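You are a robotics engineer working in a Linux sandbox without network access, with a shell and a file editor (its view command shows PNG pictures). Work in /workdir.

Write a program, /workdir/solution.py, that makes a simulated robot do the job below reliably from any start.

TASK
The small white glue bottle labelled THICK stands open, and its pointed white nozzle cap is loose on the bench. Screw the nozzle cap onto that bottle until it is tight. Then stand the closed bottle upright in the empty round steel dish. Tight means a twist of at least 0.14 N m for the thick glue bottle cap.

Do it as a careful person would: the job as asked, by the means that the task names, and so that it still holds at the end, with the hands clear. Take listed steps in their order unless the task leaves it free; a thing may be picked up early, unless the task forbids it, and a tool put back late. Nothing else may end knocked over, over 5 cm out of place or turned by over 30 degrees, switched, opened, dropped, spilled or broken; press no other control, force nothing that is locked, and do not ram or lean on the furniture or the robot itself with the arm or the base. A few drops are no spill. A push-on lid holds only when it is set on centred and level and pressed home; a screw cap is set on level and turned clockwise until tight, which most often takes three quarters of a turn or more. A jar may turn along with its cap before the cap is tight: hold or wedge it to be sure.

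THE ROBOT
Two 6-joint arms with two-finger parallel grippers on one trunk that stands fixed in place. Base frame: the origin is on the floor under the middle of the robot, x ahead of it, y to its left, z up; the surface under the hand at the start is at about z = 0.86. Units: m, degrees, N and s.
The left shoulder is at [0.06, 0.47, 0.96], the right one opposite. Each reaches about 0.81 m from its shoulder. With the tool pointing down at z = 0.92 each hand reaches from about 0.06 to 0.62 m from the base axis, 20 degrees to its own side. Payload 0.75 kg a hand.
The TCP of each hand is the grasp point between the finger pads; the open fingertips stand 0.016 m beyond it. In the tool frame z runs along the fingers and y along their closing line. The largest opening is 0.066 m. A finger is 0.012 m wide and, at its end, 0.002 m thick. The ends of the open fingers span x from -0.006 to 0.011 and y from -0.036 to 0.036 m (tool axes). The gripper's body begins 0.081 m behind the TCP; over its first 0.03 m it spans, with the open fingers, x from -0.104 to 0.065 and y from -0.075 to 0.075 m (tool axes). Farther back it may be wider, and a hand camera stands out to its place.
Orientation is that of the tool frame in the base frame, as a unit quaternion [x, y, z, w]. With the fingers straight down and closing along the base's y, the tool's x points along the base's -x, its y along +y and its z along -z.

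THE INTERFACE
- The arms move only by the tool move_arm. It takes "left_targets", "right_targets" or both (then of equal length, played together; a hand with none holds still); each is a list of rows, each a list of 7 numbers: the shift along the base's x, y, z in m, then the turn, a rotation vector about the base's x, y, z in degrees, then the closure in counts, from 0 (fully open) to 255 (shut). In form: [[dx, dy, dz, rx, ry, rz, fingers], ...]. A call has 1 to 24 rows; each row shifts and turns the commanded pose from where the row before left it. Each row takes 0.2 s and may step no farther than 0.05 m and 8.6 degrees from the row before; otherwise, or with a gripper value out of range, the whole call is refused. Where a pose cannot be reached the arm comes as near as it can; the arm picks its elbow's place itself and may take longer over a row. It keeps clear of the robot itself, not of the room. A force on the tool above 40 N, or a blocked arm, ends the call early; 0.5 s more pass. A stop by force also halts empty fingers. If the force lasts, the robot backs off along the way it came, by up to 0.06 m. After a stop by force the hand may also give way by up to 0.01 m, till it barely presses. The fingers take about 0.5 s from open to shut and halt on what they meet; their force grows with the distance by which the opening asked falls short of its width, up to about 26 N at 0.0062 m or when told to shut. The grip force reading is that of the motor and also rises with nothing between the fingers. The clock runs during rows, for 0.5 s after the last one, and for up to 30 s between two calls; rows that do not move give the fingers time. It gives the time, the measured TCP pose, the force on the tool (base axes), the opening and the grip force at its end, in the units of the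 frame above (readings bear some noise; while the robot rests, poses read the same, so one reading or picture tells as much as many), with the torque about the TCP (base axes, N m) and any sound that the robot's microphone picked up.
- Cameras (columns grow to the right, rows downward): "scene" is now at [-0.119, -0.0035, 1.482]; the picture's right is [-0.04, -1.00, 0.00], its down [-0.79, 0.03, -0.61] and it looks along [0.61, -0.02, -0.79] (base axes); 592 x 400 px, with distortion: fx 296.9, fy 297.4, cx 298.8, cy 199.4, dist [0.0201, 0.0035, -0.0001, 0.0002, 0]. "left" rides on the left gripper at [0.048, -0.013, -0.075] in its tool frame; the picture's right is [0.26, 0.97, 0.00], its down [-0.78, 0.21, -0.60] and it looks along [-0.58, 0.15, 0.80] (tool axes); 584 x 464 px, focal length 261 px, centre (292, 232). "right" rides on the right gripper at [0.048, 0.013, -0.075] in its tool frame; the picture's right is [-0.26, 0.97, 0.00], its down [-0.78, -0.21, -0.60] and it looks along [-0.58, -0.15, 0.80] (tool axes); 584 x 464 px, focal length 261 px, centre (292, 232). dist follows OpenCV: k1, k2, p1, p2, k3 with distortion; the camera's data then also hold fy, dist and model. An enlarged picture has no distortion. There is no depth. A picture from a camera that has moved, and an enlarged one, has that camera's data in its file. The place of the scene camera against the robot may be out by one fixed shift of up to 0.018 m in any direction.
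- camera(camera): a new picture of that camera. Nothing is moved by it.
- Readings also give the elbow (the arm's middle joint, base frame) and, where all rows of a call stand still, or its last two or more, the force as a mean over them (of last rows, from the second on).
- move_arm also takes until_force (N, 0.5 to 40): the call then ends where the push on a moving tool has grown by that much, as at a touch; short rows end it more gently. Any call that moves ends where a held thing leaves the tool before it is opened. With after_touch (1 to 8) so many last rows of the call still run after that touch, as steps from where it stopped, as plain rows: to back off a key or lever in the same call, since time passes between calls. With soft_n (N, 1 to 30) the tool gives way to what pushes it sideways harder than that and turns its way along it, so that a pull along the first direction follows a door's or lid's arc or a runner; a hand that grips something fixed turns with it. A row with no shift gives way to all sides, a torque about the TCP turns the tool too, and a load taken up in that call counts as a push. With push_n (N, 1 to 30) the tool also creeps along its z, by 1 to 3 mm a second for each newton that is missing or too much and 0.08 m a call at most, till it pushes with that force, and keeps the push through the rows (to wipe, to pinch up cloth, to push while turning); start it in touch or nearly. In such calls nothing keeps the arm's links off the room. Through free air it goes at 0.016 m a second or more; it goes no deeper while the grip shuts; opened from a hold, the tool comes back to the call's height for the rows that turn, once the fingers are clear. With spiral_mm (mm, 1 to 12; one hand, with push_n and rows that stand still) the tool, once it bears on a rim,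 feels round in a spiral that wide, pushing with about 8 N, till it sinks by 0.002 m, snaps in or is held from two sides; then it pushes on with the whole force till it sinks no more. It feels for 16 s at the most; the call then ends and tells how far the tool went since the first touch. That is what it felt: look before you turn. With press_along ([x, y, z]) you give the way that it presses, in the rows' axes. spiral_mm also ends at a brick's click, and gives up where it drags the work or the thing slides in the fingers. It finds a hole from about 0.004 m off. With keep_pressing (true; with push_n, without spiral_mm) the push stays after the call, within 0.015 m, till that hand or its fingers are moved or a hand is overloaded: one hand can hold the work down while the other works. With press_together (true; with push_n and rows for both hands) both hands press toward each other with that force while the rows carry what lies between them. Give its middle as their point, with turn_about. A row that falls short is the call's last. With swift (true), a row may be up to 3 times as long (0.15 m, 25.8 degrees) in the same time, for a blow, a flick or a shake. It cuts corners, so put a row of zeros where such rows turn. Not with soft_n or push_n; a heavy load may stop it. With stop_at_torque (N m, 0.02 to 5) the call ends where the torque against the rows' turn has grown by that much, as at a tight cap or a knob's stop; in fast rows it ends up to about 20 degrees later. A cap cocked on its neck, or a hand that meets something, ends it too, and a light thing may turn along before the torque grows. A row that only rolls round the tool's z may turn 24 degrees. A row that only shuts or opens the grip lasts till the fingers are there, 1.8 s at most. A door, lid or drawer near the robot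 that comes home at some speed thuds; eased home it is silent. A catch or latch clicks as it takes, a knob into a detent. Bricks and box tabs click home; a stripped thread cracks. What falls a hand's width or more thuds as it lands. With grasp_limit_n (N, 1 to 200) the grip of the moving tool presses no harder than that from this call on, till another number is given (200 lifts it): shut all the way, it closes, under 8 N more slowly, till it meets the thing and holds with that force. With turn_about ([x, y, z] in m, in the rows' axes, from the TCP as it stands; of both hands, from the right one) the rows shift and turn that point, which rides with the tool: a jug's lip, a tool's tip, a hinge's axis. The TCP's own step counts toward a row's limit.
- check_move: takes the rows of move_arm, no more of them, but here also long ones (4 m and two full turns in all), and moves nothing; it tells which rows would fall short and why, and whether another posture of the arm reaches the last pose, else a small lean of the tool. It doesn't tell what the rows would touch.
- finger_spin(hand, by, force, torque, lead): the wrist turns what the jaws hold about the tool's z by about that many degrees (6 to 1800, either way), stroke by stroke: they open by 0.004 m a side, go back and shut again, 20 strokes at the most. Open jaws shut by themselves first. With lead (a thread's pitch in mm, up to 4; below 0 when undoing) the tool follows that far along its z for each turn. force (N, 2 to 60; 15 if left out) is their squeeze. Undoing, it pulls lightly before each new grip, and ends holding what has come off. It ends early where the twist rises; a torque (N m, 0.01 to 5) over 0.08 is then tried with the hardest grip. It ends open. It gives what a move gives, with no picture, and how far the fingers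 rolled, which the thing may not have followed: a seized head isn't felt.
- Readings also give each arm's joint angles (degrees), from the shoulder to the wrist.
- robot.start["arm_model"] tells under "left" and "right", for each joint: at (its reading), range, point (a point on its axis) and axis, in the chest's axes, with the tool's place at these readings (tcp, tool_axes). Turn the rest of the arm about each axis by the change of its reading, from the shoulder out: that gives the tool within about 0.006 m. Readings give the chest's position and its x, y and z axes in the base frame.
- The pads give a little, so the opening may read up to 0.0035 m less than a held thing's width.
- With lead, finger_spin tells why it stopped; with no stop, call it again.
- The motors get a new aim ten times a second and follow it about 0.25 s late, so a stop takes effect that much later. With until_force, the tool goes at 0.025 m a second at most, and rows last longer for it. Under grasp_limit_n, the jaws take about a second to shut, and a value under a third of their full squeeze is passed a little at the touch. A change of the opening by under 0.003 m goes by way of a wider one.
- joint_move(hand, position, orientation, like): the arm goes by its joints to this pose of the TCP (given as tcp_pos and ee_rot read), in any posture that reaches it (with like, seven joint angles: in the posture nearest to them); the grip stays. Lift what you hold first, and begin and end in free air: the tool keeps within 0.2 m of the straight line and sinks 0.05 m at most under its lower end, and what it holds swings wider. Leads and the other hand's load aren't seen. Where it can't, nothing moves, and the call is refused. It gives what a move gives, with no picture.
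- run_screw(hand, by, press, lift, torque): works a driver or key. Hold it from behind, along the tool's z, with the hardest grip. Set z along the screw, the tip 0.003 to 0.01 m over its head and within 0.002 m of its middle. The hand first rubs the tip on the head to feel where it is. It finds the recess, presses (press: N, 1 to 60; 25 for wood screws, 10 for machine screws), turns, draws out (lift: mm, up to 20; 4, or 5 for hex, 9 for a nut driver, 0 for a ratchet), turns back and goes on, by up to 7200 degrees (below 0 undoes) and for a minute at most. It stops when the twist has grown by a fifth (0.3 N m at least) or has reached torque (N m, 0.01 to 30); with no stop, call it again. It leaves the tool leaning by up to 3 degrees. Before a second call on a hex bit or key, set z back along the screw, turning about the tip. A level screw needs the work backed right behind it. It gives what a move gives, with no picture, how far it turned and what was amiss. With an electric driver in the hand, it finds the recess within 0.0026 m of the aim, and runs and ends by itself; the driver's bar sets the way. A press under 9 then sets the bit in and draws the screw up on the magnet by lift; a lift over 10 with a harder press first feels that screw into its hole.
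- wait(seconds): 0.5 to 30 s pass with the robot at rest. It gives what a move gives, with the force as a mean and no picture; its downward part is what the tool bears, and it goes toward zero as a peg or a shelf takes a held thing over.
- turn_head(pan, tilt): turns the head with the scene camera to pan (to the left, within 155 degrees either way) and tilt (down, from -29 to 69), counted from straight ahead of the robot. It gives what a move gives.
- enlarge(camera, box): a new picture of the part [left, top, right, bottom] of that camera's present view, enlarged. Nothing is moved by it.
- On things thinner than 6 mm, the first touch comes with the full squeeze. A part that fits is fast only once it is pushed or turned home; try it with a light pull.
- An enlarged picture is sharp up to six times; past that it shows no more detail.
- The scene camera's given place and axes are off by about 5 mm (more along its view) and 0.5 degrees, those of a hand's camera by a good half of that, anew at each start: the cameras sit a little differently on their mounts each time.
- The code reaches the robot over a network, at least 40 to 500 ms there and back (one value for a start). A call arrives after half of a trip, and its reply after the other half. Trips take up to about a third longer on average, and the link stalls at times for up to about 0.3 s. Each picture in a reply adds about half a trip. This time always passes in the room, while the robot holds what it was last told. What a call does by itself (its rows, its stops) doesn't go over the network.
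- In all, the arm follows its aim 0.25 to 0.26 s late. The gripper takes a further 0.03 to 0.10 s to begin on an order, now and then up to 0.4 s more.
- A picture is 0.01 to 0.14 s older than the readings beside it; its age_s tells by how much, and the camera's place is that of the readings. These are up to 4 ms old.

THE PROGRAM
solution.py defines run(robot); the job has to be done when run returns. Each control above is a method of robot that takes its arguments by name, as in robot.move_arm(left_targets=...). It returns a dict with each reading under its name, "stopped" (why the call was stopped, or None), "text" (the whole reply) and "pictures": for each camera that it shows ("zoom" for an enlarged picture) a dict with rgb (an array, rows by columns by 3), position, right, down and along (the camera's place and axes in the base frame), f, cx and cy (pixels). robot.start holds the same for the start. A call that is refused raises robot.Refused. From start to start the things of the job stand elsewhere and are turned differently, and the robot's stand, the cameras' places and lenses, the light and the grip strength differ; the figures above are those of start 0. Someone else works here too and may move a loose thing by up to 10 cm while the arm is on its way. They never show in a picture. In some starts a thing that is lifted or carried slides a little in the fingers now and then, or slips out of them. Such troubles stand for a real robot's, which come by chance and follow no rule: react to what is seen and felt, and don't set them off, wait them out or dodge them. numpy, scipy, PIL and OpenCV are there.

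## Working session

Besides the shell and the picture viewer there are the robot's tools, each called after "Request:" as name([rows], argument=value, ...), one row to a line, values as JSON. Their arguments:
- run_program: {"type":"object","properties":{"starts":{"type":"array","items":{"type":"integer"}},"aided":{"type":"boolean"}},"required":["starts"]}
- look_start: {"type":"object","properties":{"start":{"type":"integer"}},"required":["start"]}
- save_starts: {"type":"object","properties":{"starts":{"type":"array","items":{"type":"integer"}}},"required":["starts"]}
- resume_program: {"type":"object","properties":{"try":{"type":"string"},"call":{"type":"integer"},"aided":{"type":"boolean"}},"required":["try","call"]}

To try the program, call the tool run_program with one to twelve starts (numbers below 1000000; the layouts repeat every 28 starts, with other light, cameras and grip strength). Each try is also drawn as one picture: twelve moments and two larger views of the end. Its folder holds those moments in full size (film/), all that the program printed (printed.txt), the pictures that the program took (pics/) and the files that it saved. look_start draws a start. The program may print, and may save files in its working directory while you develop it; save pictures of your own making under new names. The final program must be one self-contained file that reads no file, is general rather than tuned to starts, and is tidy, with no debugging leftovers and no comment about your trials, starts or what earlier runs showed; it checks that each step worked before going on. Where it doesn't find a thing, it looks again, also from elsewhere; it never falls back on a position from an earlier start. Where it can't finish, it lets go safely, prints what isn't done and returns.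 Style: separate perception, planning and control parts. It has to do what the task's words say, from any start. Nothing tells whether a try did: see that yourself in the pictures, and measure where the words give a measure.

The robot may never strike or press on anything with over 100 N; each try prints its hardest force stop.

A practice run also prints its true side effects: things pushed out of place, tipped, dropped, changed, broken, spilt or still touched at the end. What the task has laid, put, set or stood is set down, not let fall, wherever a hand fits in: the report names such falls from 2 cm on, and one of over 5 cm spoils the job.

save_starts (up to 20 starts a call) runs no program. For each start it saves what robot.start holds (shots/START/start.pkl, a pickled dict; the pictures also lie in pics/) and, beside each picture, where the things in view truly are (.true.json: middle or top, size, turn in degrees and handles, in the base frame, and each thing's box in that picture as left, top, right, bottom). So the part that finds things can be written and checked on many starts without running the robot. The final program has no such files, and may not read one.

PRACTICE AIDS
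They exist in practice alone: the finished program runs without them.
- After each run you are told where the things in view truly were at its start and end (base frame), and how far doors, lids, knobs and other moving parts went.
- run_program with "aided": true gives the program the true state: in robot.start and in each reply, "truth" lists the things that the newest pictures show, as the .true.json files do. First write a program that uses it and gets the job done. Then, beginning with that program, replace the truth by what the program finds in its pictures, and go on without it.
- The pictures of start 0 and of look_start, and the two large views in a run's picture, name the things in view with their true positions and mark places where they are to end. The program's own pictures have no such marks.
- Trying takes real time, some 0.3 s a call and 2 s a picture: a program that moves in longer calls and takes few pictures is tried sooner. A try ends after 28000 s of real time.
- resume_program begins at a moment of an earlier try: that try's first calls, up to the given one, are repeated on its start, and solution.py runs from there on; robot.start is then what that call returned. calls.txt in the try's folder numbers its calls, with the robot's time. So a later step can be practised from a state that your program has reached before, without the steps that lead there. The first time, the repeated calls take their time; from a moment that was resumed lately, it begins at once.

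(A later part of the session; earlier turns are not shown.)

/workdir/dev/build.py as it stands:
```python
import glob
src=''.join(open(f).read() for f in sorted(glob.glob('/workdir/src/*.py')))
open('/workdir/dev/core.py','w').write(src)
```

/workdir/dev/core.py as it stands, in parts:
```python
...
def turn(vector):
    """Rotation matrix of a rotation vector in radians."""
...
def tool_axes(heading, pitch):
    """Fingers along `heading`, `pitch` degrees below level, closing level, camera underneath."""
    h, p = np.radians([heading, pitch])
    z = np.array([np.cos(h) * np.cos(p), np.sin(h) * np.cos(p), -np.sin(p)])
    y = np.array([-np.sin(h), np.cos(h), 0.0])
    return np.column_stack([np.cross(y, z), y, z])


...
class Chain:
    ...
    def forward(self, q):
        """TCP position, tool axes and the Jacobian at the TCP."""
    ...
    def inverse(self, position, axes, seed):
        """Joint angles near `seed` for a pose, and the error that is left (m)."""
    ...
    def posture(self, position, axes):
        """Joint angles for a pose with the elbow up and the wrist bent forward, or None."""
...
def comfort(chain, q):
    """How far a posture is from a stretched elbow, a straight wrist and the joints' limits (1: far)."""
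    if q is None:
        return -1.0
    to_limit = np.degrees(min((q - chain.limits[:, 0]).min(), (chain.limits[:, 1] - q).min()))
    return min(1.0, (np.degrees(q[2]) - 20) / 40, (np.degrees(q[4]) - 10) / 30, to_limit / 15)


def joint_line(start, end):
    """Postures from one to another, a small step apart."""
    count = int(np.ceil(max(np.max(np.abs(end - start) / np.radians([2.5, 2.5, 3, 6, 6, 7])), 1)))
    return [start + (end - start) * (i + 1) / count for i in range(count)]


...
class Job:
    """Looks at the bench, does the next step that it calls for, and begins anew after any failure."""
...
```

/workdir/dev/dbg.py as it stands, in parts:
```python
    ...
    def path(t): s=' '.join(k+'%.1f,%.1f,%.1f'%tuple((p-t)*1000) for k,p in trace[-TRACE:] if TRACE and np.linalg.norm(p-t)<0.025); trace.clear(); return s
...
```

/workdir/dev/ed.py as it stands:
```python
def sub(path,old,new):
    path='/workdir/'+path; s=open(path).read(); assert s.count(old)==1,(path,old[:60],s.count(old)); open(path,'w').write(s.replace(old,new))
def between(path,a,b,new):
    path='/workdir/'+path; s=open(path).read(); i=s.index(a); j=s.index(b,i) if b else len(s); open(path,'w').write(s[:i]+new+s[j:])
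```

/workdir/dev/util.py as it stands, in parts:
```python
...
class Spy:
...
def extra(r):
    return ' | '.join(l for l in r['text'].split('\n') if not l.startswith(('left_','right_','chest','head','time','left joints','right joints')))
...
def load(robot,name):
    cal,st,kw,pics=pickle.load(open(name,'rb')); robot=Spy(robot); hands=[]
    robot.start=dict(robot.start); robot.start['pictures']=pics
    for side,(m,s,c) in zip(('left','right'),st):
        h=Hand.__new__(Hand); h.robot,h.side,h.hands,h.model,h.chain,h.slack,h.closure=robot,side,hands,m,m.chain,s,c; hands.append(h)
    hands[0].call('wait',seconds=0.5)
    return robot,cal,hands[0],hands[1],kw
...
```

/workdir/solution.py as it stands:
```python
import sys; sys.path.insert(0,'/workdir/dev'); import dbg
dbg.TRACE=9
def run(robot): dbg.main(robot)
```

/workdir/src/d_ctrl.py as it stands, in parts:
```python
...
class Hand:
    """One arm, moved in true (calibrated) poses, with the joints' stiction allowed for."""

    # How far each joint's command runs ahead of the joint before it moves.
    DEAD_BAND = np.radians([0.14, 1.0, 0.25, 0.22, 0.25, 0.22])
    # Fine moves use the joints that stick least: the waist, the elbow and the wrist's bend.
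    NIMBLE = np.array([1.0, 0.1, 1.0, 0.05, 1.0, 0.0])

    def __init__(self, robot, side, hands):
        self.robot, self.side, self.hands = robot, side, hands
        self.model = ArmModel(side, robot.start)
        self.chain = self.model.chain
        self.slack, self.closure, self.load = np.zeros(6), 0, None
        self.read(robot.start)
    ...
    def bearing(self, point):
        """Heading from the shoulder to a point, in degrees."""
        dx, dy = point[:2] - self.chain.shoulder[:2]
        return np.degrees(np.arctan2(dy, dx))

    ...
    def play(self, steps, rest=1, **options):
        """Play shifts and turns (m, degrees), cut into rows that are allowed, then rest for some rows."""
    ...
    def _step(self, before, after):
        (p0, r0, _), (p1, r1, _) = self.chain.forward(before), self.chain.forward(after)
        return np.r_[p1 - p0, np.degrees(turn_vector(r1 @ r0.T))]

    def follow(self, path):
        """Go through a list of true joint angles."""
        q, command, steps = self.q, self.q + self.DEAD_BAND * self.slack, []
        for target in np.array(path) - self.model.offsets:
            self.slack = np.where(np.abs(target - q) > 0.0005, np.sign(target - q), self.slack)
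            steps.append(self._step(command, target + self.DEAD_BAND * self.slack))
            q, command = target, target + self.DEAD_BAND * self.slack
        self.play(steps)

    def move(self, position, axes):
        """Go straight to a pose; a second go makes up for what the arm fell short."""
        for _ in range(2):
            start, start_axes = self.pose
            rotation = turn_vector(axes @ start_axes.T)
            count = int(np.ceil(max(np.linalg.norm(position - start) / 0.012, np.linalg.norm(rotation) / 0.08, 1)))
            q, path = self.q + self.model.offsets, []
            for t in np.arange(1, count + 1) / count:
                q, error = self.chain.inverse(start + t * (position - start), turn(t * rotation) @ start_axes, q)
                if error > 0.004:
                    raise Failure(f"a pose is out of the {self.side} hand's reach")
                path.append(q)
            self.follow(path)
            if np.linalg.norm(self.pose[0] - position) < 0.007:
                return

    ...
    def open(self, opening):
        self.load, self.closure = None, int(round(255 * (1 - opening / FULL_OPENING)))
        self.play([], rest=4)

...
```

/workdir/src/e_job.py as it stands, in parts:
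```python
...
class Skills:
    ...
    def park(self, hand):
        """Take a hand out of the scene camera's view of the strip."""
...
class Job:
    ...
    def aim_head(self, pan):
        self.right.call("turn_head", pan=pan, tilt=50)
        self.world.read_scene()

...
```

```bash
cd /workdir && head -c 1500 runs/033_start18/calls.txt; echo; grep -h "travel" runs/028_*/log.txt runs/033_start1/log.txt runs/033_start18/log.txt | cut -c1-140
```

```text
1 1.3 s turn_head
2 1.6 s camera
3 7.4 s move_arm
4 8.6 s move_arm
5 10.4 s move_arm
6 10.6 s enlarge
7 16.3 s move_arm
8 18.1 s move_arm
9 18.4 s enlarge
10 19.2 s enlarge
11 19.6 s enlarge
12 20.0 s enlarge
13 26.8 s move_arm
14 32.0 s move_arm
15 32.3 s enlarge
16 33.1 s enlarge
17 35.5 s move_arm
18 35.8 s enlarge
19 37.9 s move_arm
20 38.2 s enlarge
21 40.3 s move_arm
22 41.5 s move_arm
23 42.7 s move_arm
24 43.9 s move_arm
25 47.2 s move_arm
26 50.9 s move_arm
27 51.1 s enlarge
28 53.1 s move_arm
29 54.2 s move_arm
30 55.4 s move_arm
31 56.6 s move_arm
32 57.8 s move_arm
33 59.0 s move_arm
34 60.2 s move_arm
35 61.3 s move_arm
36 64.0 s move_arm
37 66.8 s move_arm
38 72.4 s move_arm
39 74.0 s move_arm
40 74.3 s enlarge
41 74.7 s enlarge
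42 75.1 s enlarge
43 78.9 s move_arm
44 84.5 s move_arm
45 90.0 s move_arm
46 91.4 s move_arm
47 91.7 s enlarge
48 92.4 s enlarge
49 94.4 s move_arm
50 94.7 s enlarge
51 96.7 s move_arm
52 97.0 s enlarge
53 98.9 s move_arm
54 100.1 s move_arm
55 101.3 s move_arm
56 102.5 s move_arm
57 103.6 s move_arm
58 104.8 s move_arm
59 106.0 s move_arm
60 107.2 s move_arm
61 108.3 s move_arm
62 110.9 s move_arm
63 115.4 s move_arm
64 115.7 s enlarge
65 116.2 s enlarge
66 116.9 s enlarge
67 118.8 s move_arm
68 119.0 s enlarge
69 119.6 s enlarge
70 121.2 s move_arm
71 122.4 s move_arm
72 123.6 s move_arm
73 124.8 s move_arm
74 126.0 s move_arm
75 127.2 s move_arm
76 128.4 s move_arm
77 129.6 s move_arm
78 130.7 s move_arm
79 134.7 s move_arm
80 135.9 
[4 t7.8] travel left to [ 247.   470.1 1050. ] miss [-1.5  2.6  7.1] q [ -2. -33. 121.   1.  92.  -2.]
[7 t14.7] travel right to [ 247.  -469.9 1050. ] miss [-1.4  1.1  6.7] q [ -0. -34. 121.   1.  92.  -0.]
[14 t25.9] travel right to [ 362.44 -133.02  958.  ] miss [ -0.34  -4.78 -11.7 ] q [48. 21. 83. -0. 78.  3.]
[24 t39.2] travel right to [394.77 -73.23 960.16] miss [ 1.23  1.73 -4.67] q [ 51.  37.  54.  -2.  89. -90.]
[52 t65.2] travel right to [394.84 -75.51 961.27] miss [ -2.04   3.53 -15.85] q [ 51.  37.  57.  -3.  86. -90.]
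[76 t87.7] travel right to [395.98 -75.42 960.52] miss [ -0.33   1.13 -16.41] q [ 51.  37.  57.  -3.  86. -90.]
[99 t109.3] travel right to [400.03 -74.64 960.66] miss [ -1.01   0.88 -17.31] q [ 51.  38.  56.  -3.  86. -90.]
[134 t143.2] travel right to [ 332.25 -120.28  908.68] miss [-1.24  1.17  9.81] q [55. 21. 88. -6. 69. 10.]
[143 t157.8] travel right to [ 232.61 -469.9  1050.  ] miss [-2.87  2.14 11.53] q [  2. -37. 122.  -4.  91.   1.]
[149 t170.1] travel right to [359.72 -60.98 985.07] miss [  2.55   0.18 -12.68] q [ 66.  27.  72. -34.  75.  86.]
[159 t182.4] travel right to [333.62 -40.34 927.69] miss [-0.28 -0.47  1.33] q [ 70.  25.  85. -36.  59.  82.]
[176 t206.6] travel right to [ 232.74 -469.9  1050.  ] miss [-0.11  1.63 16.53] q [  0. -36. 120.  -3.  93.   0.]
[181 t215.8] travel right to [ 333.48 -121.73  958.  ] miss [  1.99  -3.58 -12.54] q [53. 20. 85. -4. 74. -8.]
[192 t229.8] travel right to [332.33 -39.53 957.17] miss [ 0.54 -0.57 -2.84] q [ 58.  33.  61.  -2.  84. -90.]
[219 t254.9] travel right to [334.   -40.3  958.14] miss [  1.22   2.14 -11.46] q [ 59.  35.  59.  -3.  85. -90.]
[242 t276.3] travel right to [333.39 -44.12 958.02] miss [-0.98  1.84  4.67] q [ 58.  32.  61.  -1.  85. -91.]
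[271 t303.8] travel right to [333.42 -43.84 958.24] miss [-1.23  3.66  2.37] q [ 58.  32.  61.  -2.  84. -91.]
[296 t328.7] travel right to [ 291.33 -120.8   907.62] miss [ 1.86 -0.43  8.41] q [58. 15. 97. -5. 63. -3.]
[306 t344.6] travel right to [ 232.04 -469.9  1050.  ] miss [0.22 4.1  8.97] q [  4. -37. 122.  -5.  91.   3.]
[311 t353.6] travel right to [ 292.01 -120.31  958.  ] miss [ -1.19  -3.34 -10.77] q [58. 15. 92. -4. 72. -3.]
[321 t366.8] travel right to [332.52 -42.5  959.07] miss [ 1.79 -0.56 -3.78] q [ 58.  33.  61.  -3.  85. -89.]
[347 t391.2] travel right to [334.45 -44.13 960.1 ] miss [-0.54  1.73  2.99] q [ 58.  32.  62.  -2.  84. -90.]
[372 t416.7] travel right to [337.63 -44.69 960.22] miss [1.11 0.39 1.1 ] q [ 58.  32.  61.  -3.  84. -90.]
[397 t440.8] travel right to [337.04 -48.02 960.14] miss [-0.28  0.98  3.2 ] q [ 57.  32.  62.  -2.  84. -90.]
[424 t467.8] travel right to [ 291.1  -119.89  909.02] miss [-0.78 -0.97  8.3 ] q [59. 16. 96. -6. 65. -2.]
[434 t483.4] travel right to [ 231.31 -469.9  1050.  ] miss [ 0.3   4.52 11.14] q [  4. -37. 122.  -5.  91.   3.]
[439 t492.7] travel right to [ 290.29 -120.35  958.  ] miss [-0.9  -1.22 -9.79] q [58. 15. 91. -4. 73. -3.]
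[449 t506.2] travel right to [338.39 -44.41 958.52] miss [-2.62  2.13 -4.72] q [ 58.  33.  60.  -2.  85. -89.]
[475 t530.8] travel right to [339.13 -46.57 959.01] miss [ -1.63  -0.26 -18.34] q [ 58.  33.  64.  -3.  82. -90.]
[501 t555.6] travel right to [339.76 -47.4  959.57] miss [ -0.24   1.51 -16.68] q [ 58.  33.  63.  -3.  82. -89.]
[531 t584.3] travel right to [341.46 -48.47 959.27] miss [-0.25  1.32  4.54] q [ 57.  32.  61.  -2.  85. -90.]
[557 t609.8] travel right to [ 390.63 -120.04  907.91] miss [  0.18   0.41 -12.08] q [  48.   30.   78.   -4.   71. -103.]
[568 t626.7] travel right to [ 230.88 -469.9  1050.  ] miss [-0.13  1.28 15.08] q [  5. -35. 120.  -7.  94.   3.]
[574 t636.8] travel right to [ 389.04 -120.2   958.  ] miss [  0.05  -1.59 -13.62] q [  48.   27.   73.   -4.   79. -103.]
[588 t653.4] travel right to [341.6  -50.82 959.09] miss [-0.98  1.14 -1.5 ] q [ 58.  31.  64.  -5.  83. -89.]
[616 t685.3] travel right to [339.95  28.91 966.12] miss [ -1.27   1.46 -16.26] q [  60.   25.   82.    5.   38. -118.]
[619 t692.3] travel left to [348.08 143.99 969.32] miss [ 1.92  0.21 -8.22] q [  28.    7.  121.   76.   51. -126.]
[699 t766.6] travel left to [ 230.65  470.1  1050.  ] miss [-1.65 -0.    8.4 ] q [  1. -37. 123.  -1.  94.   1.]
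[701 t776.4] travel right to [347.35 -21.06 958.2 ] miss [ 3.41 -1.96  3.74] q [  59.   44.   40.   -7.   98. -151.]
[717 t799.5] travel right to [ 230.65 -469.9  1050.  ] miss [-2.31  0.29  6.88] q [  3. -36. 122.  -5.  92.   2.]
[723 t810.7] travel left to [339.63  -0.31 994.49] miss [  1.27  -1.89 -13.09] q [59. 30. 63.  1. 73. -2.]
[744 t837.0] travel left to [315.08  62.16 950.22] miss [ -3.02  -0.61 -14.83] q [58. 18. 91. -2. 58. -2.]
[762 t860.8] travel left to [ 238.1  470.1 1050. ] miss [-0.75 -0.65 10.88] q [  1. -36. 121.  -3.  94.   1.]
[3 t6.9] travel left to [ 289.  470. 1050.] miss [-0.4  1.3  6.5] q [ -1. -25. 115.   1.  89.  -1.]
[7 t16.0] travel right to [ 289. -470. 1050.] miss [-0.4  0.2  8.5] q [ -1. -25. 115.   1.  90.  -1.]
[15 t32.9] travel left to [266.8   26.72 969.37] miss [ -0.3   -0.02 -13.67] q [ 81.  38.  64. -42.  97. 112.]
[23 t51.1] travel left to [ 289.  470. 1050.] miss [ 2.  -0.1 13.9] q [ -2. -24. 113.   2.  92.  -0.]
[28 t61.8] travel right to [ 408.55 -116.47  958.  ] miss [ -0.25  -2.73 -13.5 ] q [45. 30. 68. -0. 83.  1.]
[45 t85.7] travel right to [341.25 -24.12 960.26] miss [5.02 0.85 0.12] q [ 56.  40.  49.   0.  95. -92.]
[71 t115.5] travel right to [339.17 -27.32 962.35] miss [ -0.85   0.05 -17.88] q [ 58.  39.  54.  -2.  91. -90.]
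[105 t159.5] travel right to [391.65 -30.43 965.78] miss [0.73 3.99 5.46] q [  48.   23.   82.   18.   50. -122.]
[108 t166.8] travel left to [401.76  86.73 989.42] miss [ -1.16   3.07 -12.02] q [  31.   17.  103.   72.   51. -113.]
[196 t264.5] travel left to [ 281.25  470.   1050.  ] miss [-1.15  0.8  11.2 ] q [  1. -27. 116.  -1.  90.  -0.]
[198 t275.6] travel right to [338.46  -0.98 959.18] miss [ 1.63 -3.43 -5.98] q [  59.   47.   38.   -2.  101. -153.]
[212 t300.4] travel right to [ 281.25 -470.   1050.  ] miss [3.3  0.3  6.28] q [  0. -24. 115.  -2.  92.  -2.]
[218 t312.4] travel left to [335.89  26.06 994.49] miss [  2.71  -1.36 -12.19] q [58. 25. 71.  1. 70. -3.]
[228 t328.4] travel left to [387.14 226.5  951.96] miss [ 1.76 -0.85  8.91] q [ 37.   2. 108.   0.  55.  11.]
[246 t354.8] travel left to [ 287.25  470.   1050.  ] miss [ 1.05 -2.13  7.07] q [ -1. -26. 116.   4.  90.   1.]
[4 t8.1] travel left to [ 235.   470.1 1050. ] miss [-2.1  1.9  4.9] q [ -2. -36. 123.   1.  93.  -2.]
[8 t17.0] travel right to [ 235.  -469.9 1050. ] miss [-0.3 -1.5  7.3] q [ -2. -36. 122.   1.  93.  -1.]
[15 t31.0] travel left to [352.25  30.84 985.07] miss [  0.65   2.96 -10.77] q [ 52.  18.  88.  15.  49. -30.]
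[19 t40.9] travel left to [ 235.   470.1 1050. ] miss [-0.9  0.1 15.4] q [  1. -37. 121.  -1.  94.   1.]
[24 t52.5] travel left to [317.58  67.59 994.49] miss [  0.02  -0.09 -12.39] q [ 52.  22.  76.  14.  79. -71.]
[34 t69.0] travel left to [316.48 -24.14 927.01] miss [ 1.97  3.12 -3.92] q [63. 33. 69. -6. 65.  4.]
[51 t94.7] travel left to [ 232.77  470.1  1050.  ] miss [ 0.87 -1.95 16.7 ] q [  1. -37. 121.  -3.  94.   0.]
[56 t105.2] travel right to [ 344.6  -137.35  958.  ] miss [ -1.9   -0.75 -11.4 ] q [50. 19. 86. -0. 77.  5.]
[66 t120.5] travel right to [321.07 -16.79 959.56] miss [ 0.91  0.3  -3.5 ] q [ 60.  38.  53.   1.  90. -88.]
[95 t152.0] travel right to [321.97 -16.84 959.96] miss [-2.19  2.    2.27] q [ 61.  36.  54.   1.  88. -87.]
[121 t180.7] travel right to [322.27 -16.57 959.68] miss [ 1.92  1.16 -3.5 ] q [ 61.  37.  55.  -1.  87. -88.]
[149 t216.4] travel right to [343.76  29.61 965.25] miss [ 0.08  0.27 -2.58] q [  58.   26.   78.   12.   45. -120.]
[152 t223.7] travel left to [352.63 143.06 981.98] miss [ 2.16  1.74 -9.19] q [  28.    6.  119.   73.   52. -121.]
[234 t311.5] travel left to [ 237.11  470.1  1050.  ] miss [-0.13 -3.03  8.84] q [  3. -35. 121.  -4.  93.   2.]
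[236 t320.0] travel right to [314.82  19.06 959.14] miss [12.48 10.65 25.67] q [ 63.  56.  14.  -2. 108. -92.]
[246 t342.6] travel right to [ 237.11 -469.9  1050.  ] miss [ 0.49  1.39 11.41] q [  1. -34. 120.  -1.  93.   2.]
[252 t354.2] travel left to [302.99  39.78 994.49] miss [  1.79  -0.22 -11.66] q [61. 19. 81. -2. 67.  0.]
[265 t372.3] travel left to [380.34 104.47 948.03] miss [ 0.7  -3.19  1.08] q [50. 17. 90. -4. 57.  5.]
[281 t396.7] travel left to [ 238.38  470.1  1050.  ] miss [ 0.03 -2.95 12.21] q [  1. -36. 121.  -3.  93.   0.]
[4 t7.9] travel left to [ 292.  470. 1050.] miss [-0.1  0.6  6.1] q [ -1. -24. 115.   1.  89.  -1.]
[7 t15.4] travel right to [ 292. -470. 1050.] miss [-0.7 -0.1  6.7] q [ -1. -24. 115.   1.  90.  -1.]
[14 t27.8] travel right to [ 410.92 -138.82  958.  ] miss [  1.28  -1.38 -10.9 ] q [ 43.  27.  72.   0.  81. -77.]
[25 t41.8] travel right to [ 448.07 -187.1   959.41] miss [ 0.95  0.46 -2.89] q [ 36.  26.  73.   3.  80. -92.]
[30 t49.4] travel right to [ 369.61 -159.26  907.46] miss [ 1.43 -1.73  7.22] q [47. 21. 89. -0. 72. 30.]
[44 t71.0] travel right to [ 287.26 -470.   1050.  ] miss [ 3.23  0.38 10.56] q [ -0. -26. 115.   4.  89.  -3.]
[49 t80.4] travel right to [ 466.7  -219.37  985.07] miss [ -1.15  -0.23 -10.55] q [ 40.  11.  97. -22.  52.  49.]
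[61 t97.7] travel right to [ 448.78 -241.37  927.1 ] miss [0.07 2.17 5.  ] q [ 42.  12. 106. -32.  49.  74.]
[75 t119.8] travel right to [ 284.41 -470.   1050.  ] miss [1.58 2.71 9.58] q [ -0. -26. 115.   4.  90.  -2.]
[80 t128.7] travel right to [ 366.23 -157.51  958.  ] miss [-2.08 -2.47 -9.8 ] q [46. 18. 87.  2. 76. -2.]
[90 t143.0] travel right to [ 447.33 -239.34  959.  ] miss [-0.5   1.39 -1.25] q [ 30.  21.  81.   4.  80. -93.]
[117 t176.2] travel right to [394.5  -29.86 964.87] miss [ 1.56 -0.89  0.68] q [  47.   22.   84.   23.   47. -124.]
[120 t183.4] travel left to [403.68  82.45 984.86] miss [  1.62   2.25 -14.86] q [  32.   18.  102.   71.   50. -111.]
[207 t274.3] travel left to [ 284.05  470.   1050.  ] miss [ 0.15 -0.3  10.3 ] q [  1. -26. 115.  -1.  90.  -0.]
[209 t283.9] travel right to [341.98  -2.16 958.27] miss [ 1.87 -0.86  9.13] q [  60.   48.   32.   -1.  103. -154.]
[225 t309.1] travel right to [ 284.05 -470.   1050.  ] miss [-1.19  1.71  6.92] q [  1. -25. 115.   2.  91.  -2.]
[231 t320.1] travel left to [329.13  22.02 994.49] miss [  3.97  -2.02 -11.19] q [58. 25. 71.  1. 70. -2.]
[243 t337.8] travel left to [405.03 249.54 946.04] miss [ 3.58 -5.6  10.82] q [ 35.   4. 107.  -7.  54.   2.]
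[263 t365.2] travel left to [ 286.  470. 1050.] miss [ 0.07 -2.55  5.15] q [  2. -26. 116.  -6.  90.  -2.]
[4 t8.6] travel left to [ 343.  470. 1050.] miss [-0.1  0.9  5.5] q [ -1. -15. 107.   1.  88.  -1.]
[7 t16.3] travel right to [ 343. -470. 1050.] miss [-0.3 -1.3  4.3] q [ -1. -14. 107.   1.  88.  -1.]
[14 t32.0] travel left to [499.52  11.31 969.37] miss [  0.28   1.29 -18.27] q [ 51.  34.  72. -26.  36.  37.]
[26 t50.9] travel left to [ 404.14 -139.82  927.35] miss [ 2.53 -0.97  5.95] q [ 64.  49.  49. -20.  39.  30.]
[39 t74.0] travel left to [ 332.96  470.   1050.  ] miss [-1.02 -1.05 18.65] q [  0. -18. 107.   2.  89.  -1.]
[46 t91.4] travel right to [452.31 -75.77 958.  ] miss [  0.39  -1.13 -14.3 ] q [  45.   49.   35.   -0.   98. -165.]
[63 t115.4] travel right to [ 399.4  -141.9   961.56] miss [4.24 2.92 5.42] q [ 44.  25.  73.  -0.  85. -90.]
[88 t149.4] travel right to [444.55  -0.84 966.19] miss [  0.64   1.63 -17.72] q [  45.   30.   76.   27.   42. -123.]
[91 t156.6] travel left to [456.64 112.23 977.66] miss [  2.     2.59 -14.64] q [  26.   24.   92.   62.   56. -111.]
[176 t252.8] travel left to [ 332.05  470.   1050.  ] miss [ 0.79  0.03 13.19] q [  1. -17. 107.   0.  90.  -2.]
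[178 t263.7] travel right to [409.36 -42.08 958.69] miss [ 2.68  2.9  11.31] q [  51.   53.   22.   -1.  110. -161.]
[191 t287.1] travel right to [ 332.05 -470.   1050.  ] miss [-1.14 -0.59  9.45] q [ -1. -16. 106.   1.  93.  -2.]
[197 t298.1] travel left to [390.79   4.66 985.07] miss [  1.84   0.64 -12.06] q [ 53.  25.  77.   6.  49. -11.]
[213 t320.4] travel left to [489.94  74.06 950.15] miss [  0.02   0.37 -21.75] q [ 39.  31.  75.  16.  48. -29.]
[231 t347.3] travel left to [ 330.23  470.   1050.  ] miss [-1.38  0.01 14.32] q [  0. -18. 108.   1.  89.  -1.]
```

```bash
cd /workdir && cat > dev/x_sag.py <<'EOF'
import sys; sys.path.insert(0,'/workdir/dev')
from util import *
import pickle
def run(robot):
    robot=Spy(robot); job=Job(robot); job.aim_head(0)
    rng=np.random.default_rng(1); data=[]
    cmd={h.side:list(h.chain.forward(h.q)[:2]) for h in job.hands}
    call=Hand.call
    def c(h,control,**k):
        q0=h.q.copy(); call(h,control,**k)
        if control=='move_arm':
            for r in k[h.side+'_targets']:
                cmd[h.side][0]=cmd[h.side][0]+np.array(r[:3]); cmd[h.side][1]=turn(np.radians(r[3:6]))@cmd[h.side][1]
            qc,e=h.chain.inverse(*cmd[h.side],h.q)
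            data.append((h.side,q0,h.q.copy(),qc,h.slack.copy(),extra(robot.last)))
    Hand.call=c
    for h in job.hands: job.skills.park(h)
    for h in job.hands:
        s=1 if h.side=='left' else -1
        n=0
        while n<30:
            p=np.array([rng.uniform(.25,.45),s*rng.uniform(-.1,.45),rng.uniform(1.0,1.06)])
            A=tool_axes(h.bearing(p)+rng.uniform(-40,40),rng.choice([90,90,75,60]))
            q=h.chain.posture(p,A)
            if comfort(h.chain,q)<0.4: continue
            h.follow(joint_line(h.q,q)); n+=1
        job.skills.park(h)
    pickle.dump((data,[h.chain for h in job.hands]),open('sag.pkl','wb'))
EOF
cp dev/x_sag.py solution.py; python3 dev/build.py
```

```text
(no output)
```

Request:
run_program(starts=[18,44,7], aided=true)

```text
start 18: the program ran to its end; ended at 244 s after 73 calls; force stops 0; side effects: none; picture: runs/034_start18/film.png
truly, at the start (base frame, m): thick glue bottle middle [0.541, -0.023, 0.889], turned -45.0 degrees; screw dish top [0.487, 0.073, 0.862], turned 28.0 degrees; thick glue bottle cap middle [0.45, -0.08, 0.881], turned -90.0 degrees; steel screw dish middle [0.487, 0.073, 0.869], turned 28.0 degrees; green battery middle [0.61, -0.085, 0.887], turned -90.0 degrees; black spare pickup middle [0.64, -0.16, 0.873], turned -90.0 degrees
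truly, at the end (base frame, m): thick glue bottle middle [0.541, -0.023, 0.889], turned -45.0 degrees; screw dish top [0.487, 0.073, 0.862], turned 28.0 degrees; guitar bridge middle [0.645, 0.535, 0.869], turned -10.0 degrees; pickup selector switch middle [0.7, 0.366, 0.967], turned to -0.0 degrees (shut -22.0, open 22.0); green buffing compound bar middle [0.703, 0.482, 0.871], turned -84.0 degrees; soldering iron cord middle [0.71, -0.425, 0.868]; felt oil pad middle [0.635, 0.73, 0.877], turned -90.0 degrees; spare volume pot middle [0.664, -0.675, 0.873], turned -90.0 degrees; soldering iron middle [0.741, -0.285, 0.904], turned 0.0 degrees; old toothbrush middle [0.715, 0.63, 0.871], turned -88.0 degrees; thick glue bottle cap middle [0.45, -0.08, 0.881], turned -90.0 degrees
truly, parts that move: pickup selector switch turns from -22 (shut) to 22 (open) degrees: -0 at the start, -0 to -0 on the way, -0 at the end; bass thumbwheel turns from 0 (shut) to 360 (open) degrees: 0 at the start, 0 to 0 on the way, 0 at the end; treble thumbwheel turns from 0 (shut) to 360 (open) degrees: 0 at the start, 0 to 0 on the way, 0 at the end; tailpiece turns from 0 (shut) to 110 (open) degrees: -0 at the start, -0 to -0 on the way, -0 at the end; top tool chest drawer slides from 0 (shut) to 375 (open) mm: 0 at the start, 0 to 0 on the way, 0 at the end

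start 44: the program ran to its end; ended at 238 s after 73 calls; force stops 0; side effects: none; picture: runs/034_start44/film.png
truly, at the start (base frame, m): thick glue bottle middle [0.401, -0.075, 0.889], turned -176.0 degrees; screw dish top [0.315, 0.068, 0.862], turned -175.0 degrees; steel screw dish middle [0.315, 0.068, 0.869], turned -175.0 degrees; thick glue bottle cap middle [0.35, -0.13, 0.881], turned -90.0 degrees; green battery middle [0.51, -0.135, 0.887], turned -90.0 degrees; black spare pickup middle [0.54, -0.21, 0.873], turned -90.0 degrees; soldering iron middle [0.641, -0.335, 0.904], turned 0.0 degrees; bass thumbwheel middle [0.661, 0.112, 0.971], turned to 0.0 degrees (shut 0.0, open 360.0); pickup selector switch middle [0.6, 0.316, 0.967], turned to -0.0 degrees (shut -22.0, open 22.0); soldering iron stand middle [0.63, -0.335, 0.889], turned -90.0 degrees; black test probe middle [0.665, -0.258, 0.868], turned 180.0 degrees; red test probe middle [0.671, -0.236, 0.868], turned 180.0 degrees; tailpiece middle [0.7, -0.01, 0.966], turned to -0.0 degrees (shut 0.0, open 110.0)
truly, at the end (base frame, m): thick glue bottle middle [0.401, -0.075, 0.889], turned -176.0 degrees; screw dish top [0.315, 0.068, 0.862], turned -175.0 degrees; guitar bridge middle [0.545, 0.485, 0.869], turned -10.0 degrees; pickup selector switch middle [0.6, 0.316, 0.967], turned to -0.0 degrees (shut -22.0, open 22.0); thick glue bottle cap middle [0.35, -0.13, 0.881], turned -90.0 degrees; felt oil pad middle [0.535, 0.68, 0.877], turned -90.0 degrees; green buffing compound bar middle [0.603, 0.432, 0.871], turned -84.0 degrees; soldering iron cord middle [0.61, -0.475, 0.868]; soldering iron middle [0.641, -0.335, 0.904], turned 0.0 degrees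; old toothbrush middle [0.615, 0.58, 0.871], turned -88.0 degrees; black spare pickup middle [0.54, -0.21, 0.873], turned -90.0 degrees; steel screw dish middle [0.315, 0.068, 0.869], turned -175.0 degrees
truly, parts that move: bass thumbwheel turns from 0 (shut) to 360 (open) degrees: 0 at the start, 0 to 0 on the way, 0 at the end; pickup selector switch turns from -22 (shut) to 22 (open) degrees: -0 at the start, -0 to -0 on the way, -0 at the end; tailpiece turns from 0 (shut) to 110 (open) degrees: -0 at the start, -0 to -0 on the way, -0 at the end; treble thumbwheel turns from 0 (shut) to 360 (open) degrees: 0 at the start, 0 to 0 on the way, 0 at the end; neck volume knob turns from 0 (shut) to 300 (open) degrees: 0 at the start, 0 to 0 on the way, 0 at the end; neck tone knob turns from 0 (shut) to 300 (open) degrees: 0 at the start, 0 to 0 on the way, 0 at the end; top tool chest drawer slides from 0 (shut) to 375 (open) mm: 0 at the start, 0 to 0 on the way, 0 at the end

start 7: the program ran to its end; ended at 244 s after 74 calls; force stops 0; side effects: none; picture: runs/034_start7/film.png
truly, at the start (base frame, m): thick glue bottle middle [0.368, -0.004, 0.889], turned -3.0 degrees; screw dish top [0.379, 0.109, 0.862], turned -152.0 degrees; thick glue bottle cap middle [0.35, -0.13, 0.881], turned -90.0 degrees; steel screw dish middle [0.379, 0.109, 0.869], turned -152.0 degrees; green battery middle [0.51, -0.135, 0.887], turned -90.0 degrees; black spare pickup middle [0.54, -0.21, 0.873], turned -90.0 degrees; pickup selector switch middle [0.6, 0.316, 0.967], turned to -0.0 degrees (shut -22.0, open 22.0); bass thumbwheel middle [0.661, 0.112, 0.971], turned to 0.0 degrees (shut 0.0, open 360.0); soldering iron middle [0.641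, -0.335, 0.904], turned 0.0 degrees; tailpiece middle [0.7, -0.01, 0.966], turned to -0.0 degrees (shut 0.0, open 110.0)
truly, at the end (base frame, m): thick glue bottle middle [0.368, -0.004, 0.889], turned -3.0 degrees; screw dish top [0.379, 0.109, 0.862], turned -152.0 degrees; guitar bridge middle [0.545, 0.485, 0.869], turned -10.0 degrees; thick glue bottle cap middle [0.35, -0.13, 0.881], turned -90.0 degrees; pickup selector switch middle [0.6, 0.316, 0.967], turned to -0.0 degrees (shut -22.0, open 22.0); felt oil pad middle [0.535, 0.68, 0.877], turned -90.0 degrees; green buffing compound bar middle [0.603, 0.432, 0.871], turned -84.0 degrees; soldering iron cord middle [0.61, -0.475, 0.868]; steel screw dish middle [0.379, 0.109, 0.869], turned -152.0 degrees; soldering iron middle [0.641, -0.335, 0.904], turned 0.0 degrees; old toothbrush middle [0.615, 0.58, 0.871], turned -88.0 degrees; black spare pickup middle [0.54, -0.21, 0.873], turned -90.0 degrees
truly, parts that move: pickup selector switch turns from -22 (shut) to 22 (open) degrees: -0 at the start, -0 to -0 on the way, -0 at the end; bass thumbwheel turns from 0 (shut) to 360 (open) degrees: 0 at the start, 0 to 0 on the way, 0 at the end; tailpiece turns from 0 (shut) to 110 (open) degrees: -0 at the start, -0 to -0 on the way, -0 at the end; treble thumbwheel turns from 0 (shut) to 360 (open) degrees: 0 at the start, 0 to 0 on the way, 0 at the end; neck volume knob turns from 0 (shut) to 300 (open) degrees: 0 at the start, 0 to 0 on the way, 0 at the end; neck tone knob turns from 0 (shut) to 300 (open) degrees: 0 at the start, 0 to 0 on the way, 0 at the end; top tool chest drawer slides from 0 (shut) to 375 (open) mm: 0 at the start, 0 to 0 on the way, 0 at the end
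```

```bash
cd /workdir && cat > dev/fit_sag.py <<'EOF'
import sys; sys.path.insert(0,'/workdir/dev')
from util import *
import pickle
np.set_printoptions(precision=2,suppress=True,linewidth=200)
for s in (18,44,7):
    data,chains=pickle.load(open(f'runs/034_start{s}/sag.pkl','rb'))
    for side,ch in zip(('left','right'),chains):
        D=[d for d in data if d[0]==side]
        q0=np.array([d[1] for d in D]); q=np.array([d[2] for d in D]); qc=np.array([d[3] for d in D]); sl=np.array([d[4] for d in D])
        off=np.degrees(qc-q); ok=np.abs(off).max(1)<8
        J=np.array([ch.forward(x)[2] for x in q])
        # lever of a weight at the wrist-ish point about each joint
        out=[]
        for j in range(6):
            lever=np.array([-(Jx[2,j]+np.cross(Jx[3:,j],-0.08*ch.forward(x)[1][:,2])[2]) for Jx,x in zip(J,q)])
            m=ok&(np.abs(np.degrees(q-q0)[:,j])>2)
            A=np.c_[np.sign(q-q0)[:,j],lever,np.ones(len(q))][m]
            c=np.linalg.lstsq(A,off[m,j],rcond=1e-3)[0]; out.append(f"j{j}: db {c[0]:.2f} k {c[1]:.1f} c {c[2]:.2f} rms {np.std(off[m,j]-A@c):.2f}")
        print(s,side,ok.sum(),len(ok),' | '.join(out))
EOF
python3 dev/fit_sag.py
```

```text
18 left 34 34 j0: db 0.02 k 0.0 c 0.77 rms 0.29 | j1: db 0.98 k -4.0 c 1.53 rms 0.42 | j2: db 0.59 k -14.2 c 4.46 rms 0.47 | j3: db 0.09 k 7.0 c -1.24 rms 0.40 | j4: db 0.11 k 4.1 c -0.72 rms 0.61 | j5: db 0.30 k -0.0 c 0.83 rms 0.51
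18 right 35 35 j0: db 0.05 k 0.0 c 0.53 rms 0.30 | j1: db 0.87 k -2.0 c 0.62 rms 0.43 | j2: db 0.74 k -6.5 c 2.08 rms 0.57 | j3: db -0.06 k 5.4 c -1.04 rms 0.42 | j4: db 0.50 k 8.9 c -0.59 rms 0.64 | j5: db 0.06 k -0.0 c 0.86 rms 0.58
44 left 34 34 j0: db 0.05 k 0.0 c 0.90 rms 0.39 | j1: db 0.98 k -3.2 c 1.06 rms 0.47 | j2: db 0.60 k -13.3 c 4.52 rms 0.55 | j3: db 0.07 k 5.8 c -1.39 rms 0.33 | j4: db 0.18 k 1.0 c -0.81 rms 0.77 | j5: db 0.19 k -0.0 c 1.04 rms 0.54
44 right 35 35 j0: db -0.12 k 0.0 c 0.69 rms 0.48 | j1: db 1.00 k -2.3 c 0.87 rms 0.45 | j2: db 0.94 k -1.3 c 0.33 rms 0.69 | j3: db -0.02 k 9.1 c -0.97 rms 0.44 | j4: db 0.47 k 7.1 c -0.64 rms 0.79 | j5: db 0.03 k -0.0 c 0.91 rms 0.68
7 left 34 34 j0: db 0.05 k 0.0 c 0.62 rms 0.36 | j1: db 1.08 k -5.1 c 1.82 rms 0.30 | j2: db 0.46 k -5.8 c 1.91 rms 0.50 | j3: db 0.02 k 6.1 c -1.15 rms 0.33 | j4: db 0.24 k 1.0 c -0.76 rms 0.66 | j5: db 0.12 k 0.0 c 0.73 rms 0.49
7 right 36 36 j0: db -0.07 k 0.0 c 0.63 rms 0.39 | j1: db 0.95 k -2.0 c 0.78 rms 0.36 | j2: db 1.00 k -1.0 c 0.45 rms 0.56 | j3: db 0.06 k 7.8 c -1.02 rms 0.39 | j4: db 0.47 k 4.5 c -0.82 rms 0.74 | j5: db 0.07 k -0.0 c 0.73 rms 0.45
```

```bash
cd /workdir && cat > /tmp/a.py <<'EOF'
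import sys; sys.path.insert(0,'/workdir/dev')
from util import *
import pickle
np.set_printoptions(precision=1,suppress=True,linewidth=200,floatmode='fixed')
data,chains=pickle.load(open(f'runs/034_start18/sag.pkl','rb'))
ch=chains[0]
for d in data:
    if d[0]!='left': continue
    p,R,_=ch.forward(d[2]); pc,Rc,_=ch.forward(d[3])
    print(np.degrees(d[2]).round().astype(int),'dq',np.degrees(d[2]-d[1]).round().astype(int),'off',np.degrees(d[3]-d[2]),'cart',(pc-p)*1000,d[5][20:100])
EOF
python3 /tmp/a.py
```

```text
[  2 -13 105   1  88   2] dq [-59 -30  44   1 -14 -59] off [ 0.7 -0.9  1.1 -1.0 -1.1  0.6] cart [-1.7 -0.1 -1.0] 
[ -1 -14 106   1  88  -1] dq [-3 -1  2  0 -1 -3] off [ 0.9 -0.9  1.2 -1.0 -1.2  0.7] cart [-1.8 -0.6 -2.0] 
[ -1 -14 106   1  88  -1] dq [0 0 0 0 0 0] off [ 0.9 -0.8  1.1 -1.0 -1.1  0.6] cart [-1.6 -0.6 -1.8] 
[  9 -10 112   0  79  35] dq [10  5  5 -1 -9 36] off [ 1.0  1.2  0.5 -0.7 -0.6  1.4] cart [ 0.4 -2.7 -8.5] 
[ 22 -12 109   1  82   4] dq [ 13  -1  -2   1   3 -31] off [ 1.2 -0.5 -0.2 -1.0 -0.7  0.8] cart [ 1.4 -3.7  3.4] 
[ 39 -20 115   0  85 -14] dq [ 16  -9   6  -1   2 -18] off [ 1.0 -0.9  1.5 -1.3 -1.5  0.6] cart [-1.5  1.5 -3.9] 
[ 49  -7 115   8  44 -15] dq [ 11  13   0   8 -41  -1] off [ 1.0  1.0 -0.5 -2.2 -1.4  2.1] cart [ 3.1 -6.0 -2.2] 
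[ 62  27  55   0  98 -18] dq [ 12  34 -60  -8  55  -3] off [ 0.5  0.2  0.0 -1.2 -0.9 -0.1] cart [ 1.7 -2.7 -1.6] 
[ 6  5 86 -1 88  4] dq [-55 -22  31  -1 -10  22] off [ 0.5 -1.2  0.5 -1.0 -0.4  0.5] cart [-2.4  0.3  5.9] 
[25 -3 97  0 86 33] dq [18 -8 12  1 -2 29] off [ 0.8 -0.7  0.3 -0.6 -0.4  0.8] cart [-1.8 -2.1  2.6] 
[ 54  -3  99   1  84 -35] dq [ 30   0   2   1  -2 -68] off [ 0.9 -1.1  1.3 -1.2 -2.0  0.4] cart [-0.9 -1.0 -0.7] 
[38  7 92 -9 69 33] dq [-17  10  -7 -10 -14  68] off [ 0.4  1.2 -1.0 -1.1 -0.2  1.0] cart [ 4.9 -3.7 -2.7] 
[ 40   2  92  10  74 -34] dq [  3  -5   0  18   5 -66] off [ 1.0 -1.5  0.4 -1.1 -1.2  0.2] cart [-2.3 -2.2  8.8] 
[ 33 -16 120 -23  52  44] dq [ -8 -18  28 -32 -23  78] off [ 0.6 -0.2  0.0 -1.4 -0.1  1.7] cart [ 0.7 -0.8  2.4] 
[ 72  27  60 -18  69  37] dq [ 40  43 -61   5  18  -7] off [ 0.2  1.3 -2.3 -0.4  1.3 -0.3] cart [ 1.2 -4.2  0.6] 
[58 11 91 -9 48 19] dq [-14 -16  32   9 -21 -19] off [ 0.3 -1.2 -0.3 -1.4 -0.0  0.8] cart [ 0.8  0.1 12.7] 
[ 14 -10 109   8  67 -30] dq [-44 -21  18  17  19 -48] off [ 0.7 -1.1  0.8 -1.3 -1.2  1.1] cart [-1.1  0.3  2.2] 
[  6  -9 112   0  63  -2] dq [-8  1  3 -8 -4 28] off [ 0.9  1.0  0.5 -1.9 -0.8  1.8] cart [ 1.2  0.1 -8.3] 
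[ 42  31  51   0  99 -38] dq [ 36  40 -60   0  36 -36] off [ 0.8  0.0  0.1 -1.5 -1.0 -0.0] cart [ 1.3 -3.6 -0.4] 
[20 -3 95 -6 73 16] dq [-22 -34  44  -6 -25  55] off [ 0.6 -1.0  0.4 -1.1 -0.2  1.4] cart [-2.4  0.1  5.2] 
[ 32 -15 114   0  81  28] dq [ 12 -12  19   6   7  11] off [ 0.5  0.3  0.5 -0.2 -0.6  0.4] cart [-0.7 -1.7 -4.2] 
[32  8 88  0 85 29] dq [  0  23 -26   1   4   1] off [ 0.4  1.4 -1.2 -0.6  0.2  0.7] cart [ 4.1 -3.2 -3.5] 
[ 44  24  64   8  80 -28] dq [ 12  16 -25   8  -5 -57] off [ 0.9  0.2 -0.1 -1.2 -1.3  0.1] cart [ 0.4 -6.1 -0.2] 
[ 42  31  60  21  67 -45] dq [ -2   6  -4  13 -13 -17] off [ 0.6  0.1 -0.5 -1.2 -1.3  0.5] cart [ 2.6 -4.4  2.4] 
[ 29   6  90  -1  83 -10] dq [-13 -24  30 -22  16  35] off [ 0.7 -1.4  0.6 -1.3 -0.3  0.9] cart [-2.8  0.7  6.4] 
[ 37  -3 100   0  83   7] dq [  8 -10   9   1   0  17] off [ 0.9 -0.7  0.3 -0.9 -0.3  1.0] cart [-2.3 -0.9  2.6] 
[ 45   9  91   8  51 -17] dq [  8  12  -8   9 -32 -24] off [ 0.7  0.8 -0.9 -1.3 -0.9  1.0] cart [ 3.0 -6.3 -0.3] 
[ 63  19  73   5  73 -18] dq [ 18  10 -18  -4  22  -1] off [ 0.5  0.7 -0.9 -1.3 -0.5  0.3] cart [ 2.0 -4.9 -0.9] 
[  8 -10 102  -1  87  25] dq [-56 -30  29  -6  14  42] off [ 0.5 -0.5  0.5 -0.8 -0.1  0.6] cart [-2.0  0.4  0.5] 
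[35 12 76  0 93 15] dq [ 27  22 -26   1   5 -10] off [ 0.5  0.8 -0.4 -0.7 -0.4 -0.1] cart [ 2.3 -3.6 -3.9] 
[ 50  -6 107  11  67 -38] dq [ 15 -19  31  11 -26 -53] off [ 1.1 -1.4  1.2 -1.5 -2.0  1.0] cart [-1.6 -0.7  2.4] 
[ 35 -23 126 -20  53  40] dq [-15 -16  19 -31 -14  78] off [ 0.9  0.2  0.1 -1.5 -0.2  2.0] cart [ 0.6 -1.5 -0.2] 
[  5 -36 129   6  72 -22] dq [-29 -13   4  26  19 -62] off [ 1.7 -0.3  1.1 -1.5 -1.1  1.7] cart [-1.4 -1.4 -4.8] 
[  0 -13 108   0  87   0] dq [ -6  22 -22  -6  15  22] off [ 0.9  0.9  0.0 -1.1 -0.6  1.0] cart [ 3.4 -0.6 -4.3] 
```

```bash
cd /workdir && cat > /tmp/a.py <<'EOF'
import sys; sys.path.insert(0,'/workdir/dev')
from util import *
import pickle
np.set_printoptions(precision=2,suppress=True,linewidth=200,floatmode='fixed')
rowsA=[];rowsR=[];yA=[];yR=[];cur=[]
for s in (18,44,7):
    data,chains=pickle.load(open(f'runs/034_start{s}/sag.pkl','rb'))
    for side,ch in zip(('left','right'),chains):
        D=[d for d in data if d[0]==side]; prev=None; sl=np.zeros(6); cart=[]
        for d in D:
            p,R,J=ch.forward(d[2]); pc=ch.forward(d[3])[0]; dq=d[2]-d[1]
            sl=np.clip(sl+dq/np.radians(1.5),-1,1)
            lever=[-(J[2,j]) for j in (1,2)]
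            F=np.c_[J[:3]*sl*np.radians(1), J[:3,1]*lever[0]*np.radians(1), J[:3,2]*lever[1]*np.radians(1)]*1000   # 3 x 8
            y=(pc-p)*1000; cart.append(y)
            rowsA.append(np.c_[F,np.eye(3)]); yA.append(y)
            if prev is not None: rowsR.append(F-prev[0]); yR.append(y-prev[1])
            prev=(F,y)
        cart=np.array(cart); print(s,side,'abs mean',cart.mean(0),'sd',cart.std(0),'z range',cart[:,2].min().round(1),cart[:,2].max().round(1))
for name,rows,y in (('abs',rowsA,yA),('rel',rowsR,yR)):
    A=np.vstack(rows); b=np.concatenate(y)
    for cols in ([0,1,2,4],[0,1,2,3,4],[0,1,2,4,6],[0,1,2,4,6,7]):
        cc=cols+([8,9,10] if name=='abs' else [])
        c=np.linalg.lstsq(A[:,cc],b,rcond=None)[0]; r=(b-A[:,cc]@c).reshape(-1,3)
        print(name,cols,c,'rms',r.std(0),'max',np.abs(r).max(0))
    if name=='rel':
        r=(b-A[:,:6]@np.array([0.14,1,.25,.22,.25,.22])).reshape(-1,3); print('present',r.std(0),np.abs(r).max(0)); r=b.reshape(-1,3); print('none',r.std(0),np.abs(r).max(0))
EOF
python3 /tmp/a.py
```

```text
18 left abs mean [ 0.20 -1.93  0.08] sd [2.11 2.09 4.40] z range -8.5 12.7
18 right abs mean [0.16 1.06 0.11] sd [1.88 2.00 3.49] z range -4.0 15.8
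44 left abs mean [-0.58 -1.47 -0.83] sd [2.34 2.58 4.14] z range -9.6 9.4
44 right abs mean [ 0.80  2.09 -0.52] sd [2.18 2.27 3.64] z range -5.2 16.0
7 left abs mean [ 1.00 -1.19  1.01] sd [1.99 2.13 4.38] z range -6.3 13.4
7 right abs mean [ 0.90  1.89 -1.81] sd [2.06 2.26 3.64] z range -7.1 13.5
abs [0, 1, 2, 4] [ 0.16  0.63  0.59  0.31  1.21 -0.08  0.22] rms [1.26 1.90 3.44] max [ 3.30  6.02 13.33]
abs [0, 1, 2, 3, 4] [ 0.16  0.63  0.59  0.18  0.31  1.23 -0.09  0.19] rms [1.23 1.87 3.43] max [ 3.58  5.68 13.19]
abs [0, 1, 2, 4, 6] [ 0.18  0.88  0.51  0.25 -2.15  2.00 -0.02 -5.35] rms [1.20 2.33 1.87] max [3.06 6.17 8.10]
abs [0, 1, 2, 4, 6, 7] [ 0.11  0.88  0.50  0.18 -2.14 -2.11 -0.07 -0.13 -9.32] rms [1.12 1.31 2.02] max [3.76 4.39 8.47]
rel [0, 1, 2, 4] [0.16 0.65 0.57 0.34] rms [1.53 1.58 4.29] max [ 4.37  5.36 17.72]
rel [0, 1, 2, 3, 4] [0.17 0.65 0.57 0.19 0.34] rms [1.43 1.56 4.26] max [ 4.78  5.09 17.55]
rel [0, 1, 2, 4, 6] [ 0.21  0.93  0.48  0.27 -2.73] rms [1.42 1.56 2.44] max [4.51 5.19 8.92]
rel [0, 1, 2, 4, 6, 7] [ 0.17  0.92  0.49  0.23 -2.62 -0.87] rms [1.35 1.50 2.45] max [4.26 4.89 8.96]
present [1.43 1.62 7.49] [ 4.20  5.00 17.77]
none [3.26 3.30 5.46] [ 7.20  9.51 21.17]
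```

```bash
cd /workdir && cp -r src bak/src_03 && cat dev/ed.py && cat > /tmp/e.py <<'EOF'
import sys; sys.path.insert(0,'/workdir/dev')
from ed import *
d='src/d_ctrl.py'
sub(d,'''    DEAD_BAND = np.radians([0.14, 1.0, 0.25, 0.22, 0.25, 0.22])
''','''    DEAD_BAND = np.radians([0.17, 0.92, 0.49, 0.2, 0.25, 0.22])
    # How far the shoulder hangs under its command, for each metre that the arm reaches out.
    SAG = np.radians([0, 2.7, 0, 0, 0, 0])
''')
between(d,'    def follow(self, path):','    def move(self','''    def _command(self, q):
        return q + self.DEAD_BAND * self.slack + self.SAG * self.chain.forward(q)[2][2]

    def follow(self, path):
        """Go through a list of true joint angles."""
        q, steps = self.q, []
        for target in np.array(path) - self.model.offsets:
            command = self._command(q)
            self.slack = np.where(np.abs(target - q) > 0.0005, np.sign(target - q), self.slack)
            steps.append(self._step(command, self._command(target)))
            q = target
        self.play(steps)

''')
EOF
python3 /tmp/e.py; sed -n '/def _command/,/def move/p' src/d_ctrl.py
```

```text
def sub(path,old,new):
    path='/workdir/'+path; s=open(path).read(); assert s.count(old)==1,(path,old[:60],s.count(old)); open(path,'w').write(s.replace(old,new))
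def between(path,a,b,new):
    path='/workdir/'+path; s=open(path).read(); i=s.index(a); j=s.index(b,i) if b else len(s); open(path,'w').write(s[:i]+new+s[j:])
    def _command(self, q):
        return q + self.DEAD_BAND * self.slack + self.SAG * self.chain.forward(q)[2][2]

    def follow(self, path):
        """Go through a list of true joint angles."""
        q, steps = self.q, []
        for target in np.array(path) - self.model.offsets:
            command = self._command(q)
            self.slack = np.where(np.abs(target - q) > 0.0005, np.sign(target - q), self.slack)
            steps.append(self._step(command, self._command(target)))
            q = target
        self.play(steps)

    def move(self, position, axes):
```

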